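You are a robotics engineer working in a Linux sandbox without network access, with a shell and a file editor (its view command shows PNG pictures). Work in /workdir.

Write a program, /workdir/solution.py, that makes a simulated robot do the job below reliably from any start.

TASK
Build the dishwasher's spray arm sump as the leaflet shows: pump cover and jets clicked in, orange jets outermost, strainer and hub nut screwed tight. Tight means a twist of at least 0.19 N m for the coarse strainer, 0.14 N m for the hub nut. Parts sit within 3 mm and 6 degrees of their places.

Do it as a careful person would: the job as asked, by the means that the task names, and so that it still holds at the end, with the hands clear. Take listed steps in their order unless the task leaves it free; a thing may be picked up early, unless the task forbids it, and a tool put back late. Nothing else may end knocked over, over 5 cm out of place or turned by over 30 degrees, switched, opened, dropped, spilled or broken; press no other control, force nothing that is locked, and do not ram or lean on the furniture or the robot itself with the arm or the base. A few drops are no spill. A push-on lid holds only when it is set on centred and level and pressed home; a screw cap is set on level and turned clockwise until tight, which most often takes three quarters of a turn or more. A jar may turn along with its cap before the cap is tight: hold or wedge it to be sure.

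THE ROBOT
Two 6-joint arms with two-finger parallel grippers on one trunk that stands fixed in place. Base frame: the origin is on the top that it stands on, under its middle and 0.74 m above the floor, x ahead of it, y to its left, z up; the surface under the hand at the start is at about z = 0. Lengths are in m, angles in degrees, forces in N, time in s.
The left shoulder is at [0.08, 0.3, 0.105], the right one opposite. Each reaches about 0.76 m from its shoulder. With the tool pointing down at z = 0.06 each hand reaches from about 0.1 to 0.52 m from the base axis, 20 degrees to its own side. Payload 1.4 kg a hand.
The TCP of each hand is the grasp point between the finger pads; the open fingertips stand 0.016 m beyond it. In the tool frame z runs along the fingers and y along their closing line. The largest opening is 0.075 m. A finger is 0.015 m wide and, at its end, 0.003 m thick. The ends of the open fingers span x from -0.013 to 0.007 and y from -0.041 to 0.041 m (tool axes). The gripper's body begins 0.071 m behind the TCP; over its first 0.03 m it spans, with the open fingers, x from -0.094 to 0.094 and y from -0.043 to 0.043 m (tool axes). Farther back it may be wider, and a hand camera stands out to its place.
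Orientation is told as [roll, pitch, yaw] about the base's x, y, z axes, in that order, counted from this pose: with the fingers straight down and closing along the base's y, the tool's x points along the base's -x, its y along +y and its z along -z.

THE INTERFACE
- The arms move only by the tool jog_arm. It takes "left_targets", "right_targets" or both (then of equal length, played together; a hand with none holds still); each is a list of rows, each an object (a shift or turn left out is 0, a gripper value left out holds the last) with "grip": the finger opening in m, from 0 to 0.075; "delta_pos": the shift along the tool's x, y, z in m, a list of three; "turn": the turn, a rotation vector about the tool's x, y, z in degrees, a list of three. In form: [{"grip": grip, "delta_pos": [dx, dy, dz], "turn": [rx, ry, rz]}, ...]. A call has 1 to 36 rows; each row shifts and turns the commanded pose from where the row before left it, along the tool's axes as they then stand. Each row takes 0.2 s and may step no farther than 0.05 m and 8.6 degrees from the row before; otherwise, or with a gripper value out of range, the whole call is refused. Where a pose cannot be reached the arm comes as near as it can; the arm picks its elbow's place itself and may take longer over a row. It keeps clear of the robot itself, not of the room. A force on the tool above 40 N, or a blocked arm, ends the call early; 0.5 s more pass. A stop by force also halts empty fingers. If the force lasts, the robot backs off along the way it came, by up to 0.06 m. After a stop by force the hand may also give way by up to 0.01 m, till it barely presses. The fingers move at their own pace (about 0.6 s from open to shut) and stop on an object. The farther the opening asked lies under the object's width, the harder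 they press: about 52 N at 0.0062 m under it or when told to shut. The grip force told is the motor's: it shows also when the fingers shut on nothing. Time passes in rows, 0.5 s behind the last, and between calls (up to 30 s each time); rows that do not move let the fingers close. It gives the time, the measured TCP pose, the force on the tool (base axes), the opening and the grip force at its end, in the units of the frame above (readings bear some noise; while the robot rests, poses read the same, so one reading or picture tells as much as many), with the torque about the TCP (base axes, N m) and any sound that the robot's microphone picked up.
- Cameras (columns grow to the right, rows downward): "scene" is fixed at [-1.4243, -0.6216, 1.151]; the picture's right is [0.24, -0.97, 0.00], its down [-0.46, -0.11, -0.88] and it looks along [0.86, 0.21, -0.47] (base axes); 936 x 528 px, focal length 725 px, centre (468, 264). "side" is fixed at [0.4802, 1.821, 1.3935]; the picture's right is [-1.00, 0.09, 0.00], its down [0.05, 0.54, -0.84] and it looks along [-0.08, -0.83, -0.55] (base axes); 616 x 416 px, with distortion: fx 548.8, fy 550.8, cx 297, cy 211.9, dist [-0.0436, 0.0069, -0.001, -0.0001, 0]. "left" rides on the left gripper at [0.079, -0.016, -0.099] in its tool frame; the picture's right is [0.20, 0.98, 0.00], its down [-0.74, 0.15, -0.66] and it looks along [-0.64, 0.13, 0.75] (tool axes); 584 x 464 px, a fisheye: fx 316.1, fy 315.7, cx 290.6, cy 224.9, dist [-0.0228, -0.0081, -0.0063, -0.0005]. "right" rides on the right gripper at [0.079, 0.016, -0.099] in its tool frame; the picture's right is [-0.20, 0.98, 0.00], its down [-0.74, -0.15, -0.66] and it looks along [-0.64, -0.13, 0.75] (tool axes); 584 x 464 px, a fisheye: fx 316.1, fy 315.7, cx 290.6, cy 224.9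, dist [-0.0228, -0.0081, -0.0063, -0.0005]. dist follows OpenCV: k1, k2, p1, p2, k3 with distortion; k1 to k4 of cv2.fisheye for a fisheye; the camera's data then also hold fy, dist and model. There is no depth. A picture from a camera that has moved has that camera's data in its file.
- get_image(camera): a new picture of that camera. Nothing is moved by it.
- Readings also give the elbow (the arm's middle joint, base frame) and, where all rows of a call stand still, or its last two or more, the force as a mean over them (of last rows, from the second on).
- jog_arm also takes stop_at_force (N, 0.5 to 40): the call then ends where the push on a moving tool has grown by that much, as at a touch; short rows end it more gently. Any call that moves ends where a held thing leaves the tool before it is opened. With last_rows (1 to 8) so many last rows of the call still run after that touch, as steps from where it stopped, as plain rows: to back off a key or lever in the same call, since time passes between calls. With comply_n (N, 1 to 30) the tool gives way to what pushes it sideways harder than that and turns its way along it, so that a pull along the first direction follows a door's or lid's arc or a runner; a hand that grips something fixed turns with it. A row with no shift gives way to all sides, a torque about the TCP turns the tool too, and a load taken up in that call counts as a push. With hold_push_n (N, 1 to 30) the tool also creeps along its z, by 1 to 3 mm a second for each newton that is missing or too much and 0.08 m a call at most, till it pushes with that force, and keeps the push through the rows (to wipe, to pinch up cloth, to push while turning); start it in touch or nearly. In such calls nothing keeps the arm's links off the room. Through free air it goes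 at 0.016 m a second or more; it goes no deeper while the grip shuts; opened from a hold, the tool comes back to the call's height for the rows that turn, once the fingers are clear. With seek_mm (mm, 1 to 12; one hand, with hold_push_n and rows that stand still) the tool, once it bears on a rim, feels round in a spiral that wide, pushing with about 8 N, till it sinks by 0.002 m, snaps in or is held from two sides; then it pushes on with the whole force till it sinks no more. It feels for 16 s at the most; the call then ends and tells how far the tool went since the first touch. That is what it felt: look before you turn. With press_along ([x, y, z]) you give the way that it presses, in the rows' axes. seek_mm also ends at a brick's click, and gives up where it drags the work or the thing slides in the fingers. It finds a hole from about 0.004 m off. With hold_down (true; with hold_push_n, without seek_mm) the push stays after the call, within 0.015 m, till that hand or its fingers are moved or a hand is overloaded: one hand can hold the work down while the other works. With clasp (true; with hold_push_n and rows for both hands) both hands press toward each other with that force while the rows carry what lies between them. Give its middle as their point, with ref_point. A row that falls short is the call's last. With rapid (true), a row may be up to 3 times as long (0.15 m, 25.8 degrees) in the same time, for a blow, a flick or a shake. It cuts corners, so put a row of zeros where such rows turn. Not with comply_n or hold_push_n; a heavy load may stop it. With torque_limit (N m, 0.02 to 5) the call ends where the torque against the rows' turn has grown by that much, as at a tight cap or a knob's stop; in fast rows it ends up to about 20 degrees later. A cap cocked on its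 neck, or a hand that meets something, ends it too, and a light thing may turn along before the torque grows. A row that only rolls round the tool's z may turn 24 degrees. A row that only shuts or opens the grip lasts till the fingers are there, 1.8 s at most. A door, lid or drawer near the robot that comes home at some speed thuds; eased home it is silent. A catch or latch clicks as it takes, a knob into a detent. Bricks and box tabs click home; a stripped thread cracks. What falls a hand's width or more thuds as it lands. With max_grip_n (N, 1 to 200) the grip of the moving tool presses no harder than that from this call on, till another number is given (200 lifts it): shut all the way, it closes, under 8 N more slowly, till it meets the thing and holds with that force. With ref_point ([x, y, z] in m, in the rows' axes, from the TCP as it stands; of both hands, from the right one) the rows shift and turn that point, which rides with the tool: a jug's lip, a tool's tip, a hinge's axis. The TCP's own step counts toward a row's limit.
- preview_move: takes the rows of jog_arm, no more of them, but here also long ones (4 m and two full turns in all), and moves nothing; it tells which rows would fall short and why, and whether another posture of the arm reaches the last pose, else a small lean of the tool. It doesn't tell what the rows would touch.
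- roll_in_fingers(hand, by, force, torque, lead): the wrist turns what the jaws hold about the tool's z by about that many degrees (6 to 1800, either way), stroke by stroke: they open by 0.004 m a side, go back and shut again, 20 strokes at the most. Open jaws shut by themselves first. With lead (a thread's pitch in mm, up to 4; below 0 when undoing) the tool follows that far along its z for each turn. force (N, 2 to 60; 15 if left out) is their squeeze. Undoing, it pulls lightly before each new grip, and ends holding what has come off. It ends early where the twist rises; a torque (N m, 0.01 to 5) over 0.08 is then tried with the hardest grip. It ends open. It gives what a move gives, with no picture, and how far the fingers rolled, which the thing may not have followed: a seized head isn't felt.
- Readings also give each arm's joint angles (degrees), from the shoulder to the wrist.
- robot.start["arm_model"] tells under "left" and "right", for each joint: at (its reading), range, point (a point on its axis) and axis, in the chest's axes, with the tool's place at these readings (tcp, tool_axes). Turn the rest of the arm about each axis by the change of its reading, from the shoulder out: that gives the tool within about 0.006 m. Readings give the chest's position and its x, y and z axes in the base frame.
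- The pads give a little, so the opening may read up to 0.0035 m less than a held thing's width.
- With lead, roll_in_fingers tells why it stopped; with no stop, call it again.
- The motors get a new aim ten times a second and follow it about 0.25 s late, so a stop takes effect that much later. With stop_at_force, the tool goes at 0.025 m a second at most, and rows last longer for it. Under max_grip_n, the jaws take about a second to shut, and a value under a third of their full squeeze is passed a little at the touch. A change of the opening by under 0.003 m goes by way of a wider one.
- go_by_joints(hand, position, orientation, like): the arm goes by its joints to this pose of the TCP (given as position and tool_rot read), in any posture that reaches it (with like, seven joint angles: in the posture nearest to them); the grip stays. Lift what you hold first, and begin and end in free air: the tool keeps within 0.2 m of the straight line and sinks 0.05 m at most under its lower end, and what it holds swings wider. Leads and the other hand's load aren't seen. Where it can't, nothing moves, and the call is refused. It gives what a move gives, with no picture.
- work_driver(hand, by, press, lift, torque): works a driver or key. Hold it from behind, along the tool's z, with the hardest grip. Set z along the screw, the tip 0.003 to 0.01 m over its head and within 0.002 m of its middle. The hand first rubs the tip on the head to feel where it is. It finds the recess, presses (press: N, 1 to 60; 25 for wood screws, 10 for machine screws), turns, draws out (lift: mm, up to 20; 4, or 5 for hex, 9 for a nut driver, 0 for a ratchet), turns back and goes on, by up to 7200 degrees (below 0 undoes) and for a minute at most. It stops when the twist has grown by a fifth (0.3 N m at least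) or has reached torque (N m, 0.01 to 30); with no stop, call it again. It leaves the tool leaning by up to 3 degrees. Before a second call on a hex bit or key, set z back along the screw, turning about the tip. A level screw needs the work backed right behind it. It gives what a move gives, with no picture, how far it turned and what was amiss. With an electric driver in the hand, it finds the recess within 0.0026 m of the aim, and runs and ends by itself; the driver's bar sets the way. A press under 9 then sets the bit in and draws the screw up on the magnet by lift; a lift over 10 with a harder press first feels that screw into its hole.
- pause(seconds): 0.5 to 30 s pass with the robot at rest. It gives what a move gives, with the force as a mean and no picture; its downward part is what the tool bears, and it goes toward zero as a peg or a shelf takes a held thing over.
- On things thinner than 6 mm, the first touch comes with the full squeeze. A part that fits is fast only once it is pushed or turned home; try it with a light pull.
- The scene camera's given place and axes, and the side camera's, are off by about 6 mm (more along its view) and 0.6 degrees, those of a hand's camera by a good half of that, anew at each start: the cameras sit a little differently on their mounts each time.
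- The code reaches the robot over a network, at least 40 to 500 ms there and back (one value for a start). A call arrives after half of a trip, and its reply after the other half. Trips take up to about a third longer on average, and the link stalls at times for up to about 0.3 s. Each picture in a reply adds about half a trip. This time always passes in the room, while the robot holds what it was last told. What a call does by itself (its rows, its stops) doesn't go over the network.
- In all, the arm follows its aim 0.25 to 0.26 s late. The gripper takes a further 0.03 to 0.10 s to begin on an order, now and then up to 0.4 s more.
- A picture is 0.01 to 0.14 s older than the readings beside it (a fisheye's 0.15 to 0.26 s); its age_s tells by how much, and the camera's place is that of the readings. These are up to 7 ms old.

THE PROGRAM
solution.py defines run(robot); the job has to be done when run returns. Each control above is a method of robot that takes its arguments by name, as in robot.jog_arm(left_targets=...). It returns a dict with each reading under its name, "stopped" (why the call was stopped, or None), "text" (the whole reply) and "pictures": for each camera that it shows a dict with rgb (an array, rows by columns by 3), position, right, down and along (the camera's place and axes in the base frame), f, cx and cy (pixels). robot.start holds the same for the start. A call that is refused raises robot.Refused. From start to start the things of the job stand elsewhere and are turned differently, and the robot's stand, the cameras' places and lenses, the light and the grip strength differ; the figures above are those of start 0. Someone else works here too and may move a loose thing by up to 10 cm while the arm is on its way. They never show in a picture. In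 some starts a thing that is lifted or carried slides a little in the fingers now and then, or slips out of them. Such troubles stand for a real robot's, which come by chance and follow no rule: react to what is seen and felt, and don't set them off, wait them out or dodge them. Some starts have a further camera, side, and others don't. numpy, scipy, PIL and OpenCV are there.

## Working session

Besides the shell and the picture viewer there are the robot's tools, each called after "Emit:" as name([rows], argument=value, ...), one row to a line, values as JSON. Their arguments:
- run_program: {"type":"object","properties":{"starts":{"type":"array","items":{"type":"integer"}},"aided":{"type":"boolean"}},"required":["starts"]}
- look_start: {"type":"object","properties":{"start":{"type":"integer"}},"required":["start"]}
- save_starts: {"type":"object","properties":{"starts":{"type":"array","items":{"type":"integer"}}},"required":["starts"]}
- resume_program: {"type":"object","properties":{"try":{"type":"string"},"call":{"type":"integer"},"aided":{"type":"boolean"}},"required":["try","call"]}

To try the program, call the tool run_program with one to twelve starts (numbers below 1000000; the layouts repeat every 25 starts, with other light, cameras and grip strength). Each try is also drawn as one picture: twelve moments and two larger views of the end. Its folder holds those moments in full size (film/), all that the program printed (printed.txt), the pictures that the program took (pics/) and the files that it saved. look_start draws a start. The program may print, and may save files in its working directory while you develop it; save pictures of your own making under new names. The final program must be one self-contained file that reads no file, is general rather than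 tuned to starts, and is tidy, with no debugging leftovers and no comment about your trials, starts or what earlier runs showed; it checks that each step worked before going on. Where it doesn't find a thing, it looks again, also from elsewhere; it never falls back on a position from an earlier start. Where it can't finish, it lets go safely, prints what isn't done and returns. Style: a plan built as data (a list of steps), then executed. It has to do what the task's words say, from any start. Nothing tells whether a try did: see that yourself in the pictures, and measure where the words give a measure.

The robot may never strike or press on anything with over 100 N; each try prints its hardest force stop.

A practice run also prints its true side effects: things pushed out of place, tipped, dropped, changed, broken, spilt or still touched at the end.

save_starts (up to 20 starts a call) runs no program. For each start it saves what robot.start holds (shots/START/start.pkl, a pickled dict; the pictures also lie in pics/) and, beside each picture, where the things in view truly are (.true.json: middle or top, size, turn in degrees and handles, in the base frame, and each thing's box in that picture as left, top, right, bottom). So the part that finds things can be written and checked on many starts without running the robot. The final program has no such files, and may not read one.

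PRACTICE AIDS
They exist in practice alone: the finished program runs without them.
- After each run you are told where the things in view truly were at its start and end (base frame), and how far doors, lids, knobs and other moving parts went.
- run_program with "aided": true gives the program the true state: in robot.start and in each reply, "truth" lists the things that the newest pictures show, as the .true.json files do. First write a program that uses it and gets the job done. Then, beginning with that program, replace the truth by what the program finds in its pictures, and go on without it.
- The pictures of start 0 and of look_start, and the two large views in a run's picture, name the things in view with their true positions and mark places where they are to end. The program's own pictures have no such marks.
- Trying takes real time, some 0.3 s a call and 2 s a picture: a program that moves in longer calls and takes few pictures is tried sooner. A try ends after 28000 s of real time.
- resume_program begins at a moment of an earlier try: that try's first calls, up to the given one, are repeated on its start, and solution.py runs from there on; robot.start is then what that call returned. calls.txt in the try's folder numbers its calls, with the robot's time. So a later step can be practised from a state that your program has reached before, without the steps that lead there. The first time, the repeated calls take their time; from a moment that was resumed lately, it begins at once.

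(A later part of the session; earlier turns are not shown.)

```bash
cd /workdir; cat src/n_job.py
```

```text
from m_choosing import *  # DEV


# ---------------------------------------------------------------- the job

STOWED = (35, -25, 100, 88, 0, 0)
VANTAGES = ([(facing, -5, 78, 90, 25, -85) for facing in (0, 12, -14)]
            + [(facing, 10, 62, 90, -25, 85) for facing in (35, 20)])
LOOKOUTS = ([(facing, -5, 78, 90, 25, -85) for facing in (8, 30, 52, -14, -36, -58, -80, -102)],
            [(facing, -5, 78, 90, -25, 85) for facing in (-91, -69)]
            + [(facing, 10, 62, 90, -25, 85) for facing in (-47, -25, -3, 19, 41, 63)])


class Job:
    """The right arm carries out the steps; each action is a method that raises Trouble if it fails."""

    ATTEMPTS = 5

    def __init__(self, robot):
        self.robot = robot
        self.arm, self.idle_arm = Arm(robot, "right"), Arm(robot, "left")
        body = Shape().tube(60, 0, 400).solid((-150, -850, 0), (750, WALL / MM, 400))
        for arm in (self.arm, self.idle_arm):
            body.tube(57 if arm is self.arm else 100, 0, 145, arm.chain.base[:2] / MM)
        self.bench = Bench(self.arm, Kind("robot", body))
        self.hand = Hand(self.arm, self.bench)
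        self.planner = Planner(self.hand)
        self.prepared = self.oriented = self.surveyed = False
        self.parts, self.failures = {}, 0

    def carry_out(self, step):
        """Tries a step till it has worked, looking at everything anew after each failure."""
        for self.failures in range(self.ATTEMPTS):
            say('=====', step.action, step.kind.name, self.failures)  # DEV
            try:
                if not self.prepared:
                    self.prepare()
                if not self.oriented:
                    self.orient()
                if not self.surveyed and not self.bench.held:
                    self.survey()
                getattr(self, step.action)(step)
                return True
            except Exception as trouble:
                print(f"{step}: {trouble}")
                say('TROUBLE', str(trouble), '' if isinstance(trouble, Trouble) else __import__('traceback').format_exc())  # DEV
                self.oriented = self.surveyed = False
        return False

    # -- looking round

    def prepare(self):
        """Puts the left arm out of the way, and finds how the right hand's camera sits."""
        self.idle_arm.follow(self.idle_arm.overhead(STOWED))
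        mounted = self.arm.find_mount(self.robot.start["pictures"]["right"])
        for joints in LOOKOUTS[0]:
            if not mounted:
                self.arm.follow(self.arm.overhead(joints))
                mounted = self.arm.find_mount(self.robot.get_image(camera="right")["pictures"]["right"])
        say('mount', mounted)  # DEV
        self.prepared = True

    def look_from(self, joints):
        self.hand.go(self.arm.overhead(joints))
        return self.bench.look()

    def orient(self):
        """Frees the hand from the work, takes it up and finds the sump."""
        bench = self.bench
        if bench.held and bench.held.placed:
            self.hand.let_go()
        if not bench.held and self.arm.opening < 0.004:
            self.arm.grip(0.008)
        lookouts = VANTAGES if bench.located else VANTAGES + LOOKOUTS[0] + LOOKOUTS[1]
        if not any(bench.locate_sump(self.look_from(joints)) for joints in lookouts):
            raise Trouble("the sump is nowhere to be seen")
        for thing in bench.things:
            if thing.placed and thing.kind is SPRAY_ARM:
                bench.find_turn(thing, bench.look())
        self.oriented = True

    def survey(self):
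        """Finds all loose things. If a part stays missing, it looks from elsewhere, and in the tub."""
        bench, views = self.bench, []
        doubted = bench.loose()
        bench.things = [thing for thing in bench.things if thing not in doubted]
        for lookouts in LOOKOUTS:
            views += [self.look_from(joints) for joints in lookouts]
            bench.things += [thing for thing in doubted if bench.confirm(thing, views)]
            doubted = []
            bench.find_beside_sump(views)
            if not any(kind.pinches for kind in bench.missing()):
                break
        else:
            bench.find_in_sump(views)
        self.surveyed = True

    # -- bringing a part to its seat

    def fetch(self, step):
        """Picks up a part for this step, setting it down first if no grasp suits its seat."""
        bench, hand, planner = self.bench, self.hand, self.planner
        for _ in range(4):
            things = [bench.held] if bench.held else [thing for thing in bench.loose() if thing.kind is step.kind]
            if not things:
                raise Trouble(f"no {step.kind.name} is to be seen")
            afresh = bench.held and self.failures > 1 and 0 in step.kind.lays
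            for thing in () if afresh else things:
                grasp = planner.best_grasp(thing, step)
                if grasp:
                    if not bench.held:
                        hand.pick(thing, *grasp)
                    self.parts[step] = thing
                    return thing
            _, pose, grasp = planner.best_lay(things[0], step)
            if not bench.held:
                hand.pick(things[0], *grasp)
            hand.lay(pose)
            self.find_again(things[0])
        raise Trouble(f"the {step.kind.name} cannot be turned the right way up")

    def find_again(self, thing):
        """Sees how a part that was set down has come to rest."""
        arm, bench = self.arm, self.bench
        bench.things.remove(thing)
        views = []
        for rung in (4, 7):
            self.hand.go(arm.ladder(arm.pose)[1:rung + 1], grip=OPEN)
            views.append(bench.look())
        if not bench.find_near(thing.kind, thing.middle, views):
            self.survey()

    def set_in(self, step):
        """Brings the held part over its seat, lowers it from gate to gate and feels it in.
        Each time it catches on a rim, the next try aims a little to another side."""
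        arm, bench, hand = self.arm, self.bench, self.hand
        thing, room, hold = bench.held, bench.room(), bench.hold
        score = self.planner.rate_seats(step, inverse(hold)[None], bench.pinch, room)[:, 0]
        if step.torque:
            seats = shifted(self.planner.seats(step), Z * step.rest * MM)
            score += hand.stroke(seats @ inverse(hold), bench.pinch, room, seats[0, :3, 3], STROKE) / 20
        if score.max() < 0:
            raise Trouble(f"the {thing.kind.name} cannot be set in as it is held")
        within = (step.play * MM / 2, 0.002, 1, 0.4 if step.kind is SCREEN else 6)
        loose = [bench.one(kind) for kind in step.seat if kind is not TUB]

        def seat():
            return self.planner.seats(step)[score.argmax()]

        def tool_at(height, aside=0):
            return shifted(seat(), Z * height * MM + aside) @ inverse(bench.hold)

        def height_now():
            return (arm.pose @ bench.hold - seat())[2, 3] / MM

        def measure():
            view = bench.look(*loose)
            seen = [bench.sight(base, view, 0.001, 3) for base in loose]
            say('  seat off', (thing.pose - seat())[:3, 3] / MM, spin_of(thing.pose @ inverse(seat())))  # DEV
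            return view, all(seen)

        def lower(height, aside=0):
            if gap(bench.hold, hold)[1] > 5:
                if self.planner.rate_seats(step, inverse(bench.hold)[None], bench.pinch, room)[score.argmax()] < 0:
                    raise Trouble(f"the {thing.kind.name} has turned in the fingers")
            if height_now() > height + 14:
                hand.move(tool_at(height + 8), 0.005)
            hand.settle(tool_at(height, aside), bench.hold[:3, 3], within)

        def press(force):
            arm.lean_on(seat()[:3, 3], -Z * force)
            arm.ease(0.8)
            hand.check_grip()

        def sink(aside, snaps):
            """Goes down by steps, and presses lightly where the part stays behind. Tells if it gets down."""
            lower(step.entry + 3, aside)
            for height in (*np.arange(step.entry - 6, step.rest, -9), step.rest - 2.5):
                caught = max(height + 3.5, step.depth)
                if arm.snaps == snaps and height_now() > height + 1:
                    arm.nudge(tool_at(height, aside), bench.hold[:3, 3], within, free=False)
                    say('  probe got', height, height_now(), aside * 1000)  # DEV
                if arm.snaps == snaps and height_now() > caught:
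                    press(step.touch)
                    say('  pressed', height_now())  # DEV
                    if arm.snaps == snaps and height_now() > caught:
                        return False
            return True

        def feel_in(aside):
            """Tells if the part has snapped in or, if it is not to snap, is seen to have gone in."""
            snaps = arm.snaps
            if not sink(aside, snaps) and step.push:
                hand.seek(step.push)
                say('  sought', height_now())  # DEV
            say('  down', height_now())  # DEV
            for share in (0.4, 1, 1.3, 1.5) if step.push else ():
                if arm.snaps == snaps and -9 < height_now() < step.depth + 1:
                    press(step.push * share)
            arm.ease(0.8)
            hand.check_grip()
            if step.push:
                return arm.snaps > snaps
            measure()
            return step.admits((thing.pose - seat())[:3, 3] / MM)

        say('seat', score.max(), 'joints', arm.chain.solve(tool_at(0)))  # DEV
        ladder = arm.ladder(tool_at(step.gates[1]))
        hand.travel(ladder[min(len(ladder) - 1, round((step.gates[0] - step.gates[1]) / 10))])
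        view, seen = measure()
        bench.check_unmoved(view)
        if not seen and step.push:
            raise Trouble("the place for the part is not where it was")
        for gate in step.gates[1:]:
            for _ in range(3):
                lower(gate)
                measure()
                if np.abs(arm.miss(tool_at(gate), bench.hold[:3, 3], within)).max() < 2:
                    break
        for attempt in range(3 if step.push else 6):
            thing.placed = feel_in(heading(137.5 * attempt + 60 * self.failures) * np.sqrt(attempt) * MM)
            if thing.placed:
                return
            hand.move(shifted(arm.pose, Z * (step.gates[-1] + 3 - height_now()) * MM), 0.003, free=False)
            measure()
            lower(step.gates[-1])
            measure()
        raise Trouble(f"the {thing.kind.name} does not go in")

    def to_seat(self, thing, step):
        """Takes a part to sit in its place, turned as it is."""
        seats = self.planner.seats(step)
        turn = seats[0, :3, :3] if step.kind is SCREEN else about(2, bearing(thing.pose[:3, 0]))
        self.bench.put(thing, frame(seats[0, :3, 3], turn))

    def seen_seated(self, thing, step, depth):
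        """Tells if a part is seen to sit in its place, from here or from farther off. None if unseen."""
        arm, bench, seated = self.arm, self.bench, None
        for attempt in range(4):
            if attempt:
                self.hand.go(arm.ladder(arm.pose)[:5] if attempt == 1 else arm.overhead(VANTAGES[attempt - 2]))
            self.to_seat(thing, step)
            seat = thing.pose
            if bench.sight(thing, bench.look(thing), 0.0015, 2, 0.002):
                off = (thing.pose - seat)[:3, 3] / MM
                say('  SEATED', off)  # DEV
                seated = np.hypot(*off[:2]) < 4 and off[2] < depth
                if seated:
                    return True
                if bench.match.support > 0.6 and bench.match.count > 100 and attempt:
                    return False
        return seated

    # -- the actions

    def bring(self, step):
        """Fetches a part and sets it in, unless it has got there in an earlier try. Returns it."""
        seat = self.planner.seats(step)[0]
        for thing in self.bench.loose() if self.failures and not step.push else ():
            if thing.kind is step.kind and step.admits((thing.pose - seat)[:3, 3] / MM):
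                thing.placed, self.parts[step] = angle_between(thing.pose[:3, 2], Z) < 6, thing
        if step not in self.parts or not self.parts[step].placed:
            self.fetch(step)
            self.set_in(step)
        return self.parts[step]

    def insert(self, step):
        """Sets a part in, lets go of it and sees that it has gone down into its place."""
        thing = self.bring(step)
        if self.bench.held:
            self.hand.let_go()
        if not self.seen_seated(thing, step, step.depth + 0.5):
            thing.placed = False
            raise Trouble(f"the {thing.kind.name} does not sit in its place")

    def click(self, step):
        """Presses a part in till it is heard to snap, and lets go without its popping out."""
        thing = self.bring(step)
        snaps = self.arm.snaps
        try:
            if self.bench.held:
                self.hand.let_go()
        finally:
            thing.placed = self.arm.snaps >= snaps
            self.to_seat(thing, step)
        if not thing.placed:
            raise Trouble(f"the {thing.kind.name} has popped out again")

    def screw(self, step):
        """Sets a part on its thread and turns it, stroke by stroke, till it is tight."""
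        arm, bench, hand = self.arm, self.bench, self.hand
        thing, grasp, turned = self.bring(step), None, 0
        while turned > -3600:
            pivot = self.planner.seats(step)[0, :3, 3]
            if not bench.held:
                thing.stand(pivot, bearing(thing.pose[:3, 0]))
                thing.placed = bench.sight(thing, bench.look(thing), 0.001, 8, 0.002)
                if not thing.placed:
                    raise Trouble(f"the {thing.kind.name} is not seen on its thread")
                thing.stand(pivot, bearing(thing.pose[:3, 0]))
                degrees, grasp = self.planner.best_stroke(thing, pivot, STROKE)
                hand.grasp(thing, *grasp, 0)
            elif not grasp:
                degrees = -hand.stroke(arm.pose[None], bench.pinch, bench.room(), pivot, STROKE)[0]
            if hand.twist(pivot, degrees, step.torque):
                hand.let_go()
                if self.seen_seated(thing, step, 4) is False:
                    raise Trouble(f"the {thing.kind.name} is tight, but does not sit in its place")
                return
            turned += min(degrees, -30)
            if grasp and not thing.kind.period:
                hand.wind_back(pivot, degrees, *grasp)
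            else:
                hand.let_go()
            say('  AFTER', turned, thing.middle * 1000)  # DEV
        raise Trouble(f"the {thing.kind.name} does not come tight")

    def align(self, step):
        """Pushes the spray arm round till it lies in line, within so many degrees of play."""
        bench = self.bench
        thing = bench.one(step.kind)
        for _ in range(8):
            self.to_seat(thing, step)
            if not any(bench.find_turn(thing, self.look_from(joints)) for joints in VANTAGES):
                raise Trouble(f"the {thing.kind.name} is not to be seen")
            off = wrap(bearing(self.planner.seats(step)[0, :3, 0]) - bearing(thing.pose[:3, 0]), 180)
            say('  align', off)  # DEV
            if abs(off) < step.play:
                return
            tool, degrees = self.planner.best_push(thing, off)
            self.hand.push(thing, tool, degrees)
            bench.put(thing, turn_about(thing.middle, Z * degrees) @ thing.pose)
        raise Trouble(f"the {thing.kind.name} does not stay in line")

    def withdraw(self):
        """Puts back whatever is still held, and takes the hand up and away."""
        bench, hand = self.bench, self.hand
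        try:
            if bench.held and bench.held.placed:
                hand.let_go()
            elif bench.held:
                hand.lay(hand.grasped, wary=False)
            hand.go(self.arm.overhead(LOOKOUTS[0][4]))
        except (Trouble, self.robot.Refused) as trouble:
            print(f"While withdrawing: {trouble}")


def run(robot):
    job = Job(robot)
    for index, step in enumerate(PLAN):
        if not job.carry_out(step):
            print("Not done:", "; ".join(map(str, PLAN[index:])))
            break
    else:
        print("The sump is built.")
    job.withdraw()
```

```bash
cd /workdir; cat src/k_bench.py
```

```text
from j_finding import *  # DEV


# ---------------------------------------------------------------- keeping track of things

LOOSE = [SCREEN, SPRAY_ARM, CUP, BOTTLE, FILTER, COVER, STRAINER, IMPELLER, VALVE, NUT, WASHER,
         *[BLUE_JET] * 4, *[ORANGE_JET] * 2]


class Bench:
    """The things on the table and the one in the hand, as the hand's camera has seen them."""

    def __init__(self, arm, robot):
        self.arm, self.robot = arm, Thing(robot, np.eye(4), True)
        self.things = [self.robot] + [Thing(kind, np.eye(4), True) for kind in (TUB, JIG, BEHIND)]
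        self.held = self.pinch = self.hold = self.first_hold = None
        self.located, self.alarms, self.match = False, 0, Match(None, 0, 0, None)

    def one(self, kind):
        return next(thing for thing in self.things if thing.kind is kind)

    def loose(self):
        return [thing for thing in self.things if not thing.placed and thing is not self.held]

    def jets(self):
        return [thing for thing in self.things if thing.kind in (BLUE_JET, ORANGE_JET) and thing.placed]

    def solids(self, *without):
        return [thing.solid for thing in self.things if thing not in (*without, self.held)]

    def screens(self, *without):
        return [(Group(self.solids(self.one(BEHIND), *without)), np.eye(4))]

    def room(self, *without):
        return Room(self.solids(*without))

    def put(self, thing, pose):
        for jet in self.jets() if thing.kind is SPRAY_ARM else ():
            jet.pose = pose @ inverse(thing.pose) @ jet.pose
        thing.pose = pose

    # -- the hand and what it holds

    def look(self, *unsure):
        """Takes a picture, and from it learns how the held part sits and where the hand is."""
        arm, view = self.arm, self.arm.picture()
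        if self.held:
            self.see_hold(view)
            view.free = view.beside(carry(self.hold, piece) for piece in self.held.kind.pieces)
        view.pose = arm.pose @ arm.mount
        before, match = arm.pose, Match(np.eye(4), 0, 0, 0)  # DEV
        if self.located:
            marks = [thing for thing in self.things if thing not in (*unsure, self.held)
                     and (thing.kind.snug if thing.placed else thing.kind.pinches and not self.held)]
            scene = Group([thing.solid for thing in marks], self.solids(*marks))
            match = self.match = search(view, scene, np.eye(4), 1.5 * arm.drift.ways(), keep=2)
            if match.count > 30 and match.support > (0.4 if match.count > 100 else 0.5):
                arm.correct(inverse(match.pose) @ arm.pose, match.spread)
        view.pose = arm.pose @ arm.mount
        if self.held:
            self.held.pose = arm.pose @ self.hold
        n = devlog.view(view, self, match)  # DEV
        say('  look', n, match.support, int(match.count), 'moved', (arm.pose - before)[:3, 3] * 1000, spin_of(arm.pose @ inverse(before)), 'resid', (inverse(match.pose) @ before - arm.pose)[:3, 3] * 1000, devlog.truth(arm, self.held))  # DEV
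        return view

    def take(self, thing, pinch, closing):
        """The jaws have shut on a part; they have centred it and turned it square to the pads."""
        hold = inverse(self.arm.pose) @ thing.pose
        centre = carry(hold, pinch.centre)
        hold = shifted(turn_about(centre, swing(hold[:3, :3] @ closing, Y)) @ hold, -Y * centre[1])
        self.held, self.pinch, self.hold, self.first_hold = thing, pinch, hold, hold

    def see_hold(self, view):
        """Sees how the part sits in the fingers. It takes clear signs to believe that it has slid."""
        shape, centre = self.held.kind.shape, carry(self.first_hold, self.pinch.centre)
        others = [(Group(self.solids()), inverse(self.arm.pose))]
        first = self.first_hold
        match = refine([view], shape, first, freedom(centre, (0.001, 0.0004, 0.001), 0.5), others)
        for turn, gain, support in ((1.5, 3, 0.5), (12, 6, 0.62)):
            slid = search(view, shape, first, freedom(centre, (0.006, 0.0006, 0.006), (1, turn, 1)), others)
            if slid.count > 1.15 * match.count + gain and slid.support > max(match.support, support):
                match, self.first_hold = slid, slid.pose
                say('  SLID', turn, (slid.pose - first)[:3, 3] * 1000, spin_of(slid.pose @ inverse(first)))  # DEV
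        if match.support < 0.25:
            ways = freedom(centre, (0.004, 0.0006, 0.004), (1, 6, 1))
            slid = max((search(view, shape, turn_about(centre, Y * angle) @ first, ways, others, keep=2)
                        for angle in range(-75, 76, 15)), key=merit)
            if slid.count > 2 * match.count + 15 and slid.support > 0.48:
                match, self.first_hold = slid, slid.pose
                say('  SLID', 'far', (slid.pose - first)[:3, 3] * 1000, spin_of(slid.pose @ inverse(first)))  # DEV
        say('  hold', match.support, int(match.count), slid.support, int(slid.count), 'centre', carry(match.pose, self.pinch.centre) * 1000, 'turn', spin_of(match.pose @ inverse(self.first_hold)))  # DEV
        if match.support > 0.3:
            self.hold = match.pose

    # -- the things

    def sight(self, thing, view, shift, yaw, rise=0.001):
        """Brings a thing's pose up to date, if the view shows it within these bounds."""
        tilt = 0.2 if angle_between(thing.pose[:3, 2], Z) < 3 else 1.5
        ways = np.vstack([freedom(thing.middle, (shift, shift, rise), (tilt, tilt, yaw)),
                          self.arm.drift.ways()])
        match = search(view, thing.kind.shape, thing.pose, ways, self.screens(thing))
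        say('  sight', thing.kind.name, match.support, int(match.count), 'by', (carry(match.pose, thing.kind.middle) - thing.middle) * 1000, spin_of(match.pose @ inverse(thing.pose)), 'at', carry(match.pose, thing.kind.middle) * 1000, devlog.truth(self.arm, thing))  # DEV
        seen = match.support > 0.4 and match.count > 10
        if seen:
            self.put(thing, match.pose)
        return seen

    def check_unmoved(self, view, *without):
        """Makes sure that the sump and the loose things in view are where they were last seen."""
        if self.match.support < 0.28 and self.match.count > 100 * self.match.support:
            raise Trouble("the sump has been moved")
        for thing in self.loose() if self.alarms < 3 else ():
            if thing not in without and np.linalg.norm(thing.middle - view.eye) < 0.3:
                ways = freedom(thing.middle, 0.003, 1)
                match = refine([view], *thing.solid, ways, self.screens(thing), (6, 3, 1.5))
                if match.support < 0.2 and match.count > 30 * match.support:
                    self.alarms += 1
                    say('  unmoved?', thing.kind.name, match.support, match.count, thing.middle * 1000)  # DEV
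                    raise Trouble(f"the {thing.kind.name} has been moved")

    def locate_sump(self, view):
        """Finds the sump, with all that is built into it, wherever the latest view shows it."""
        last = self.one(TUB).pose
        into, stays = inverse(last), (self.robot, self.one(BEHIND) if self.located else None)
        built = [thing for thing in self.things if thing.placed and thing not in stays]
        sump = Group(*([(thing.kind.shape, into @ thing.pose) for thing in built if thing.kind.snug == snug]
                       for snug in (True, False)))
        pose = find_sump(view, sump, self.arm.drift.ways(), last if self.located else None)
        if pose is not None and pose is not last:
            for thing in built:
                thing.pose = pose @ into @ thing.pose
            self.arm.drift.shaken(0.003)
            self.located = True
        return pose is not None

    def confirm(self, thing, views):
        """Tells if several views together show a thing where it was, and brings it up to date."""
        others = self.screens(thing)
        match = refine(best_views(views, thing.kind, thing.pose, others), *thing.solid,
                       freedom(thing.middle, 0.002, 2), others)
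        say('  confirm', thing.kind.name, match.support, int(match.count), (carry(match.pose, thing.kind.middle) - thing.middle) * 1000)  # DEV
        if match.support > 0.54 and match.count > 20:
            self.put(thing, match.pose)
            return True
        return False

    def missing(self):
        kinds = list(LOOSE)
        for thing in self.things:
            if thing.kind in kinds:
                kinds.remove(thing.kind)
        return kinds

    def floor(self, top):
        """How high each cell of the grid lies, up to the top; below zero where no part can be fetched."""
        self.robot.pose = screw(self.arm.drift.state[:6])
        floor = np.minimum(Room([thing.solid for thing in self.things if thing.placed]).height(GRID), top)
        barred = Room([self.robot.solid, self.one(BEHIND).solid]).height(GRID) > 0
        return np.where(barred | (np.linalg.norm(GRID - self.arm.chain.base, axis=-1) > 0.68), -MM, floor)

    def find_one(self, kind, views, floor, unmasked=(), perched=False):
        known = Group([thing.solid for thing in self.things if thing is not self.held and not (
            thing.placed and thing.kind in (self.robot.kind, JIG, BEHIND, *unmasked))]).pieces()
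        pose = find(views, kind, floor, known, self.screens(), perched)
        if pose is not None:
            self.things.append(Thing(kind, pose))
            say('   ', devlog.truth(self.arm, self.things[-1], True))  # DEV
        return pose is not None

    def find_near(self, kind, spot, views):
        near = np.linalg.norm((GRID - spot)[..., :2], axis=-1) < 0.1
        return self.find_one(kind, views, np.where(near, self.floor(BOARD * MM), -MM))

    def find_beside_sump(self, views):
        floor = self.floor(BOARD * MM)
        for kind in self.missing():
            self.find_one(kind, views, floor)

    def find_in_sump(self, views):
        """Looks for what is missing in the tub and on what is built, lying there or else perched."""
        for kind in self.missing():
            for perched, top in ((False, 1), (False, RIM * MM), (True, RIM * MM)) if kind.pinches else ():
                if self.find_one(kind, views, self.floor(top), (TUB, SCREEN, SPRAY_ARM), perched):
                    break

    def find_turn(self, thing, view):
        """Finds how far a placed thing has swung round on its axis. Tells if the view shows it."""
        ways = np.vstack([freedom(thing.middle, 0.001, (0.2, 0.2, 5)), self.arm.drift.ways()])
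        match = max((refine([view], thing.kind.shape, turn_about(thing.middle, Z * yaw) @ thing.pose, ways,
                            self.screens(thing, *self.jets()), (8, 6, 4, 3, 2, 1.5))
                     for yaw in range(-90, 90, 6)), key=merit)
        say('  turn', match.support, int(match.count), bearing(match.pose[:3, 0]), devlog.truth(self.arm, thing))  # DEV
        seen = match.support > 0.4 and match.count > 40
        if seen:
            yaw = bearing(match.pose[:3, 0]) - bearing(thing.pose[:3, 0])
            self.put(thing, turn_about(thing.middle, Z * yaw) @ thing.pose)
        return seen
```

```bash
cd /workdir; cat src/l_hand.py src/m_choosing.py
```

```text
from k_bench import *  # DEV


# ---------------------------------------------------------------- handling parts

BACK = frame(-Z * 0.03)
STROKE, RUN_UP, WRIST_FRICTION = -180, 4, 0.13


class Hand:
    """Rates grasps, and picks up, carries, pushes, turns and lets go of parts."""

    def __init__(self, arm, bench):
        self.arm, self.bench = arm, bench
        self.grasped, self.misses = None, []

    # -- what the hand can do

    def rate(self, tools, pinch, room, rise=0):
        """How well the hand fits at each of these poses; minus infinity where it does not."""
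        _, first, copies = np.unique(np.rint(tools.reshape(-1, 16) * 1e4).astype(int), axis=0,
                                     return_index=True, return_inverse=True)
        poses = tools.reshape(-1, 4, 4)[first]
        slack = np.min([self.arm.chain.slack(each)
                        for each in (poses, poses @ BACK, shifted(poses, Z * rise))], axis=0)
        fits = (slack > SLACK) & (poses[:, 2, 2] < -0.3)
        poses, opened, shut = poses[fits], self.arm.points(pinch.opening), self.arm.points(pinch.width)
        ends = [points[points[:, 2] > TIP - 0.012] for points in (opened, shut)]
        tips = room.clearance(poses, np.vstack(ends))
        body = np.minimum(room.clearance(poses, opened[opened[:, 2] <= TIP - 0.012]),
                          room.clearance(poses @ BACK, opened))
        ease = np.minimum(body, 13) + np.minimum(tips, 6) + np.minimum(slack[fits], 14) / 2
        upright = -poses[:, 2, 2] - np.abs(poses[:, 2, 1])
        score = np.full(len(fits), -np.inf)
        for miss in self.misses:
            near = np.linalg.norm(poses[:, :3, 3] - miss[:3, 3], axis=1) < 0.025
            ease -= 20 * (near & ((poses[:, :3, :3] * miss[:3, :3]).sum((1, 2)) > 2.8))
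        score[fits] = np.where((tips >= 0) & (body >= 2), np.maximum(20 + ease + 12 * upright, 1), -np.inf)
        return score[copies.ravel()].reshape(tools.shape[:-2])

    def stroke(self, tools, pinch, room, pivot, degrees):
        """By how many of so many degrees the hand can turn about an upright axis from each pose."""
        count = int(np.ceil(abs(degrees) / 15))
        turns = np.array([turn_about(pivot, Z * angle) for angle in np.linspace(0, degrees, count + 1)[1:]])
        fits = np.isfinite(self.rate(turns[:, None] @ tools, pinch, room))
        return np.cumprod(fits, axis=0).sum(0) * abs(degrees) / count

    # -- moving

    def go(self, poses, **options):
        done = self.arm.follow(poses, **options)
        self.check_grip()
        if not done:
            raise Trouble("the arm was stopped: " + str(self.arm.reply["stopped"]))

    def move(self, goal, step=0.01, **options):
        self.go(straight(self.arm.pose, goal, step), **options)

    def check_grip(self):
        bench, thing = self.bench, self.bench.held
        if thing and self.arm.opening < bench.pinch.width - 0.006:
            bench.held = None
            raise Trouble(f"the {thing.kind.name} has left the fingers")

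    def settle(self, goal, point, within):
        """Creeps to a goal near by, till the readings put a point of the hand there, or nearly."""
        for attempt in range(8):
            miss = self.arm.miss(goal, point, within)
            say('  miss', miss * np.repeat(within, (2, 1, 2, 1)) * [1000, 1000, 1000, 1, 1, 1], 'way', self.arm.way, 'fr', self.arm.friction * 10)  # DEV
            if np.abs(miss).max() < 1.15 ** attempt:
                return True
            self.arm.nudge(goal, point, within)
            self.check_grip()
            if self.arm.strained():
                self.arm.ease()
                return False
        return False

    def travel(self, goal, opening=None):
        arm, bench = self.arm, self.bench
        points = arm.points(opening)
        if bench.held:
            points = np.vstack([points, carry(bench.hold, np.vstack(bench.held.kind.pieces))])
        path = arm.route(goal, bench.room(), points)
        if path is None:
            raise Trouble("there is no clear way for the hand")
        self.go(path, grip=opening)

    # -- handling

    def see(self, thing, view, shift, yaw):
        if not self.bench.sight(thing, view, shift, yaw):
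            raise Trouble(f"the {thing.kind.name} is not where it was")

    def grasp(self, thing, pinch, tool, rung=6):
        """Goes to a part, looks where it is by now, and shuts the jaws on it."""
        arm, bench = self.arm, self.bench
        say('grasp', thing.kind.name, 'width', pinch.width * 1000, 'tool z', (thing.pose @ tool)[:3, 2] * 100, 'joints', arm.chain.solve(thing.pose @ tool))  # DEV
        ladder = arm.ladder(thing.pose @ tool @ BACK)
        self.travel(ladder[min(len(ladder) - 1, rung)], pinch.opening)
        view = bench.look(thing)
        bench.check_unmoved(view, thing)
        self.see(thing, view, 0.004, 4)
        if rung:
            self.move(thing.pose @ tool @ frame(-Z * 0.022), 0.015)
            self.see(thing, bench.look(thing), 0.002, 2)
        self.settle(thing.pose @ tool @ frame(-Z * 0.018), Z * TIP, (0.002, 0.006, 3, 4))
        self.move(thing.pose @ tool @ frame(-Z * 0.004), 0.005)
        self.shut(thing, pinch, tool)

    def shut(self, thing, pinch, tool):
        """Brings the fingers round a part and shuts them. A grasp that fails is shunned afterwards."""
        arm, bench = self.arm, self.bench
        self.misses.append(thing.pose @ tool)
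        for _ in range(2):
            bench.sight(thing, bench.look(thing), 0.001, 1, 0.0005)
            if self.settle(thing.pose @ tool, Z * TIP, (0.0015, 0.0012, 2, 3)):
                break
            self.move(arm.pose @ frame(-Z * 0.008), 0.004, free=False)
            self.settle(thing.pose @ tool @ frame(-Z * 0.01), Z * TIP, (0.0015, 0.003, 2, 3))
        else:
            raise Trouble(f"the fingers do not get round the {thing.kind.name}")
        arm.grip(0, thing.kind.squeeze)
        if not -0.005 < arm.opening - pinch.width < 0.003:
            arm.grip(pinch.opening)
            raise Trouble(f"the jaws have not shut on the {thing.kind.name}")
        self.misses.pop()
        self.grasped = thing.pose
        bench.take(thing, pinch, tool[:3, 1])

    def pick(self, thing, pinch, tool):
        self.grasp(thing, pinch, tool)
        thing.placed = False
        self.move(shifted(self.arm.pose, Z * 0.015), 0.006, free=False)
        self.bench.look()

    def lay(self, pose, wary=True):
        """Sets the held part down on the table or the board."""
        arm, bench = self.arm, self.bench
        self.travel(shifted(pose, Z * 0.03) @ inverse(bench.hold))
        if wary:
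            bench.check_unmoved(bench.look())
        self.move(shifted(pose, Z * 0.008) @ inverse(bench.hold), 0.006)
        bench.look()
        for height in (0.004, -0.001):
            arm.nudge(shifted(pose, Z * height) @ inverse(bench.hold), bench.hold[:3, 3], (0.004, 0.001, 2, 6),
                      free=height > 0)
        self.let_go()

    def seek(self, force):
        """Feels round for the hole under the held part, and presses the part into it."""
        arm = self.arm
        down = -arm.pose[2, :3]
        if arm.send([], rest=10, hold_push_n=force, press_along=down.tolist(), seek_mm=3):
            arm.lost_aim()
            if arm.follow(straight(arm.pose, shifted(arm.pose, -Z * 0.005), 0.002), free=False, stop_at_force=1):
                arm.aim = arm.solve(shifted(arm.pose, -Z * 0.012))
        self.check_grip()

    def orbit(self, pivot, degrees, step=5, sink=0):
        """The poses of the hand as it turns about an upright axis."""
        start = shifted(self.arm.pose, -Z * sink)
        return [turn_about(pivot, Z * angle) @ start
                for angle in np.linspace(0, degrees, int(abs(degrees) / step) + 2)]

    def twist(self, pivot, degrees, torque):
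        """Screws the held part on by up to so many degrees. Tells if it has come tight.

        The hand turns fast while the thread runs free, and else creeps. The part is tight when the
        twist beyond the wrist's friction is well over the torque, or stays over it as the hand goes on.
        """
        arm, path = self.arm, self.orbit(pivot, degrees, 2, 0.003)
        done = straining = 0
        while done < len(path) - 1:
            ahead = 2 if straining == 0 else 1
            self.go(path[done + 1:done + ahead + 1], free=False, rest=2)
            done += ahead
            twist = arm.torque[2] - WRIST_FRICTION
            say('   TW cmd', bearing(path[min(done, len(path) - 1)][:3, 1]), 'got', bearing(arm.pose[:3, 1]), 'Tz', float(arm.torque[2]), 'w', arm.opening * 1000)  # DEV
            straining = straining + 1 if twist > 0.8 * torque else 0
            if twist > 2.2 * torque or (straining > 20 and twist > 1.3 * torque):
                return True
            if not straining and done < len(path) - 1:
                if arm.follow(path[:done:-2][::-1], free=False, torque_limit=0.2):
                    done = len(path)
                else:
                    done = int(np.argmin([gap(arm.pose, pose)[1] for pose in path]))
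                self.check_grip()
                say('  TW stroke', degrees, 'Tz', float(arm.torque[2]), 'left', gap(arm.pose, path[-1])[1], 'z', (arm.pose @ self.bench.hold)[2, 3] * 1000)  # DEV
        return False

    def release(self):
        arm, bench = self.arm, self.bench
        bench.held.pose, bench.held = arm.pose @ bench.hold, None
        arm.drift.shaken(0.001)
        arm.ease(0.8)
        arm.grip(bench.pinch.opening)

    def let_go(self):
        """Opens the jaws and draws them back, as far as the joints allow."""
        self.release()
        start, *path = self.arm.pose, *straight(self.arm.pose, self.arm.pose @ BACK, 0.008)
        self.go([start] + [pose for pose in path if self.arm.chain.within(self.arm.solve(pose)) > 0])

    def push(self, thing, tool, degrees):
        """Swings a thing round its upright axis, by a touch of the fingertips from the side."""
        arm, bench, run_up = self.arm, self.bench, RUN_UP * np.sign(degrees)

        def tool_at(angle):
            return turn_about(thing.middle, Z * angle) @ thing.pose @ tool

        self.travel(arm.ladder(tool_at(-run_up))[:3][-1], POKE.opening)
        bench.sight(thing, bench.look(), 0.001, 1)
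        self.move(tool_at(-run_up), 0.005)
        self.settle(tool_at(-run_up), Z * TIP, (0.002, 0.002, 3, 4))
        self.go([tool_at(angle) for angle in np.linspace(-run_up, degrees, int(abs(degrees) / 2) + 5)[1:]])
        self.settle(tool_at(degrees), Z * TIP, (0.002, 0.003, 3, 4))
        self.move(tool_at(degrees - run_up), 0.004)

    def wind_back(self, pivot, degrees, pinch, tool):
        """Takes a fresh hold of a round part, so many degrees back from where the hand has turned it."""
        thing = self.bench.held
        self.release()
        thing.stand(pivot, bearing(self.grasped[:3, 0]))
        end = thing.pose @ tool
        self.go([turn_about(pivot, Z * angle) @ end for angle in np.linspace(degrees, 0, int(abs(degrees) / 7) + 2)])
        self.shut(thing, pinch, tool)
from l_hand import *  # DEV


# ---------------------------------------------------------------- choosing grasps

def both_ends(here, there):
    return np.minimum(here, there) + (here + there) / 4


class Planner:
    """Chooses how to hold a part, so that it can be taken from where it lies to where it goes."""

    def __init__(self, hand):
        self.hand, self.bench = hand, hand.bench

    def seats(self, step):
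        turns = about(2, np.array(step.yaws))
        seats = [self.bench.one(kind).pose @ frame(np.array(at) * MM, turns) for kind, at in step.seat.items()]
        return frame(np.mean(seats, axis=0)[:, :3, 3], seats[0][:, :3, :3])

    def rate_seats(self, step, tools, pinch, room):
        """For each yaw of the seat and each of these grasps, how well the part can be set in."""
        seats = self.seats(step)
        free = room.clearance(shifted(seats, Z * step.gates[0] * MM), np.vstack(step.kind.pieces)) >= 9
        score = np.full((len(seats), len(tools)), -np.inf)
        score[free] = self.hand.rate(shifted(seats[free], Z * step.rest * MM)[:, None] @ tools, pinch, room, step.rise)
        return score

    def grasps(self, thing, room):
        """For each of its pinches, the grasps by which a part can be picked up, with their ratings."""
        if thing is self.bench.held:
            yield self.bench.pinch, inverse(self.bench.hold)[None], np.array([60])
            return
        for wide in thing.kind.pinches:
            for pinch in (wide, wide.narrow()):
                here = self.hand.rate(thing.pose @ pinch.tools, pinch, room, 0.015)
                if (here > 0).any():
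                    yield pinch, pinch.tools[here > 0], np.maximum(here[here > 0] - pinch.cost, 1)
                if (here > 0).mean() > 0.05:
                    break

    def best_grasp(self, thing, step):
        """The pinch and the hand's pose on the part that suit both ends of its way, or None."""
        room, options = self.bench.room(thing), []
        for pinch, tools, here in self.grasps(thing, room):
            there = self.rate_seats(step, tools, pinch, room).max(0)
            score = both_ends(here, there)
            options.append((score.max(), pinch, tools[score.argmax()]))
            say('  option', pinch.width * 1000, len(tools), (there > 0).sum(), here[score.argmax()], there[score.argmax()])  # DEV
        score, *grasp = max(options, key=lambda option: option[0], default=(0,))
        return grasp if score > 0 else None

    def free_spots(self, room):
        """A few level places within easy reach that lie far from all things and from each other."""
        heights = room.height(GRID)
        away = GRID - self.hand.arm.chain.base
        level = (cv2.dilate(heights, None) == cv2.erode(heights, None)) & (heights < (BOARD + 1) * MM)
        space = cv2.distanceTransform(level.astype(np.uint8), cv2.DIST_L2, 5) * CELL
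        space *= (np.abs(np.linalg.norm(away, axis=-1) - 0.32) < 0.12) & (np.abs(bearing(away) - 10) < 60)
        for _ in range(4):
            cell = np.unravel_index(space.argmax(), space.shape)
            if space[cell] > 0.035:
                yield GRID[cell] + Z * heights[cell]
            space[np.linalg.norm(GRID - GRID[cell], axis=-1) < 0.09] = 0

    def best_lay(self, thing, step):
        """How to set a part down anew: whether it can then be taken to its seat, the pose to set
        it down in, and the grasp for that."""
        kind, room, options = thing.kind, self.bench.room(thing), []
        grasps, toward = list(self.grasps(thing, room)), about(2, np.array(ALL_ROUND))
        onward = [(pinch, pinch.tools[pinch.yaw % 180 == 0]) for pinch in kind.pinches if pinch.all_round]
        onward = [(pinch, tools[self.rate_seats(step, tools, pinch, room).max(0) > 0]) for pinch, tools in onward]
        for spot, tilt in product(self.free_spots(room), {sign * lay for lay in kind.lays for sign in (-1, 1)}):
            settled = np.sign(tilt) * min(kind.tilts, key=lambda rest: abs(rest - 90)) * (abs(tilt) > 45)
            lying = kind.resting(spot, toward @ about(1, settled))
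            helps = np.full(len(lying), settled == 0)
            for pinch, tools in onward if settled else ():
                helps |= (self.hand.rate(lying[:, None] @ tools, pinch, room, 0.015) > 35).any(1)
            worth = 100 * helps - 0.4 * abs(tilt - settled) - 0.1 * abs(settled)
            for pinch, tools, here in grasps:
                square = about(2, 90 - bearing(tools[:, :3, 1]))
                poses = kind.resting(spot, (toward @ about(1, tilt))[:, None] @ square)
                clear = room.clearance(shifted(poses[:, 0], Z * 0.008), np.vstack(kind.pieces)) >= 9
                score = both_ends(here, self.hand.rate(poses @ tools, pinch, room, 0.015))
                score = np.where(clear[:, None], score + worth[:, None], -np.inf)
                turn, grasp = np.unravel_index(score.argmax(), score.shape)
                options.append((score.max(), helps[turn], poses[turn, grasp], (pinch, tools[grasp])))
        score, *lay = max(options, key=lambda option: option[0], default=(0,))
        if score <= 0:
            raise Trouble(f"the {kind.name} cannot be taken hold of where it lies")
        say('  lay', score, lay[0], carry(lay[1], kind.middle) * 1000, 'axis', lay[1][:3, 2] * 100)  # DEV
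        return lay

    def best_stroke(self, thing, pivot, degrees):
        """The grasp from which a seated part can be turned by the most of so many degrees."""
        room, options = self.bench.room(thing), []
        for pinch in thing.kind.pinches[:2]:
            score = self.hand.rate(thing.pose @ pinch.tools, pinch, room)
            tools, score = pinch.tools[score > 0], score[score > 0]
            if len(tools):
                reach = self.hand.stroke(thing.pose @ tools, pinch, room, pivot, degrees)
                best = (reach + score).argmax()
                options.append((reach[best] + score[best], reach[best], pinch, tools[best]))
        _, reach, *grasp = max(options, key=lambda option: option[0], default=(0, 0))
        if not reach:
            raise Trouble(f"the hand has no room to turn the {thing.kind.name}")
        return reach * np.sign(degrees), grasp

    def best_push(self, thing, degrees):
        """Where the fingertips touch the spray arm's side, to swing it by the most of so many degrees."""
        hand, pivot, sense = self.hand, thing.middle, np.sign(degrees)
        points = carry(POKE.tools, hand.arm.points(POKE.opening))
        beside = np.where(points[..., 2] < thing.kind.height, sense * points[..., 1], -1).max(1)
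        tools = shifted(POKE.tools, -Y * sense * (beside[:, None] + ARM_SIDE * MM))
        tools = np.vstack([tools, turn_about(np.zeros(3), Z * 180) @ tools])
        starts = turn_about(pivot, -Z * sense * RUN_UP) @ thing.pose @ tools
        score = hand.rate(starts, POKE, self.bench.room(), 0.02)
        tools, score = tools[score > 0], score[score > 0]
        if len(tools):
            reach = hand.stroke(thing.pose @ tools, POKE, self.bench.room(thing, *self.bench.jets()), pivot, degrees)
            best = np.argmax((reach + score) * (reach > 0))
            if reach[best]:
                return tools[best], reach[best] * sense
        raise Trouble(f"the hand has no room to push the {thing.kind.name}")
```

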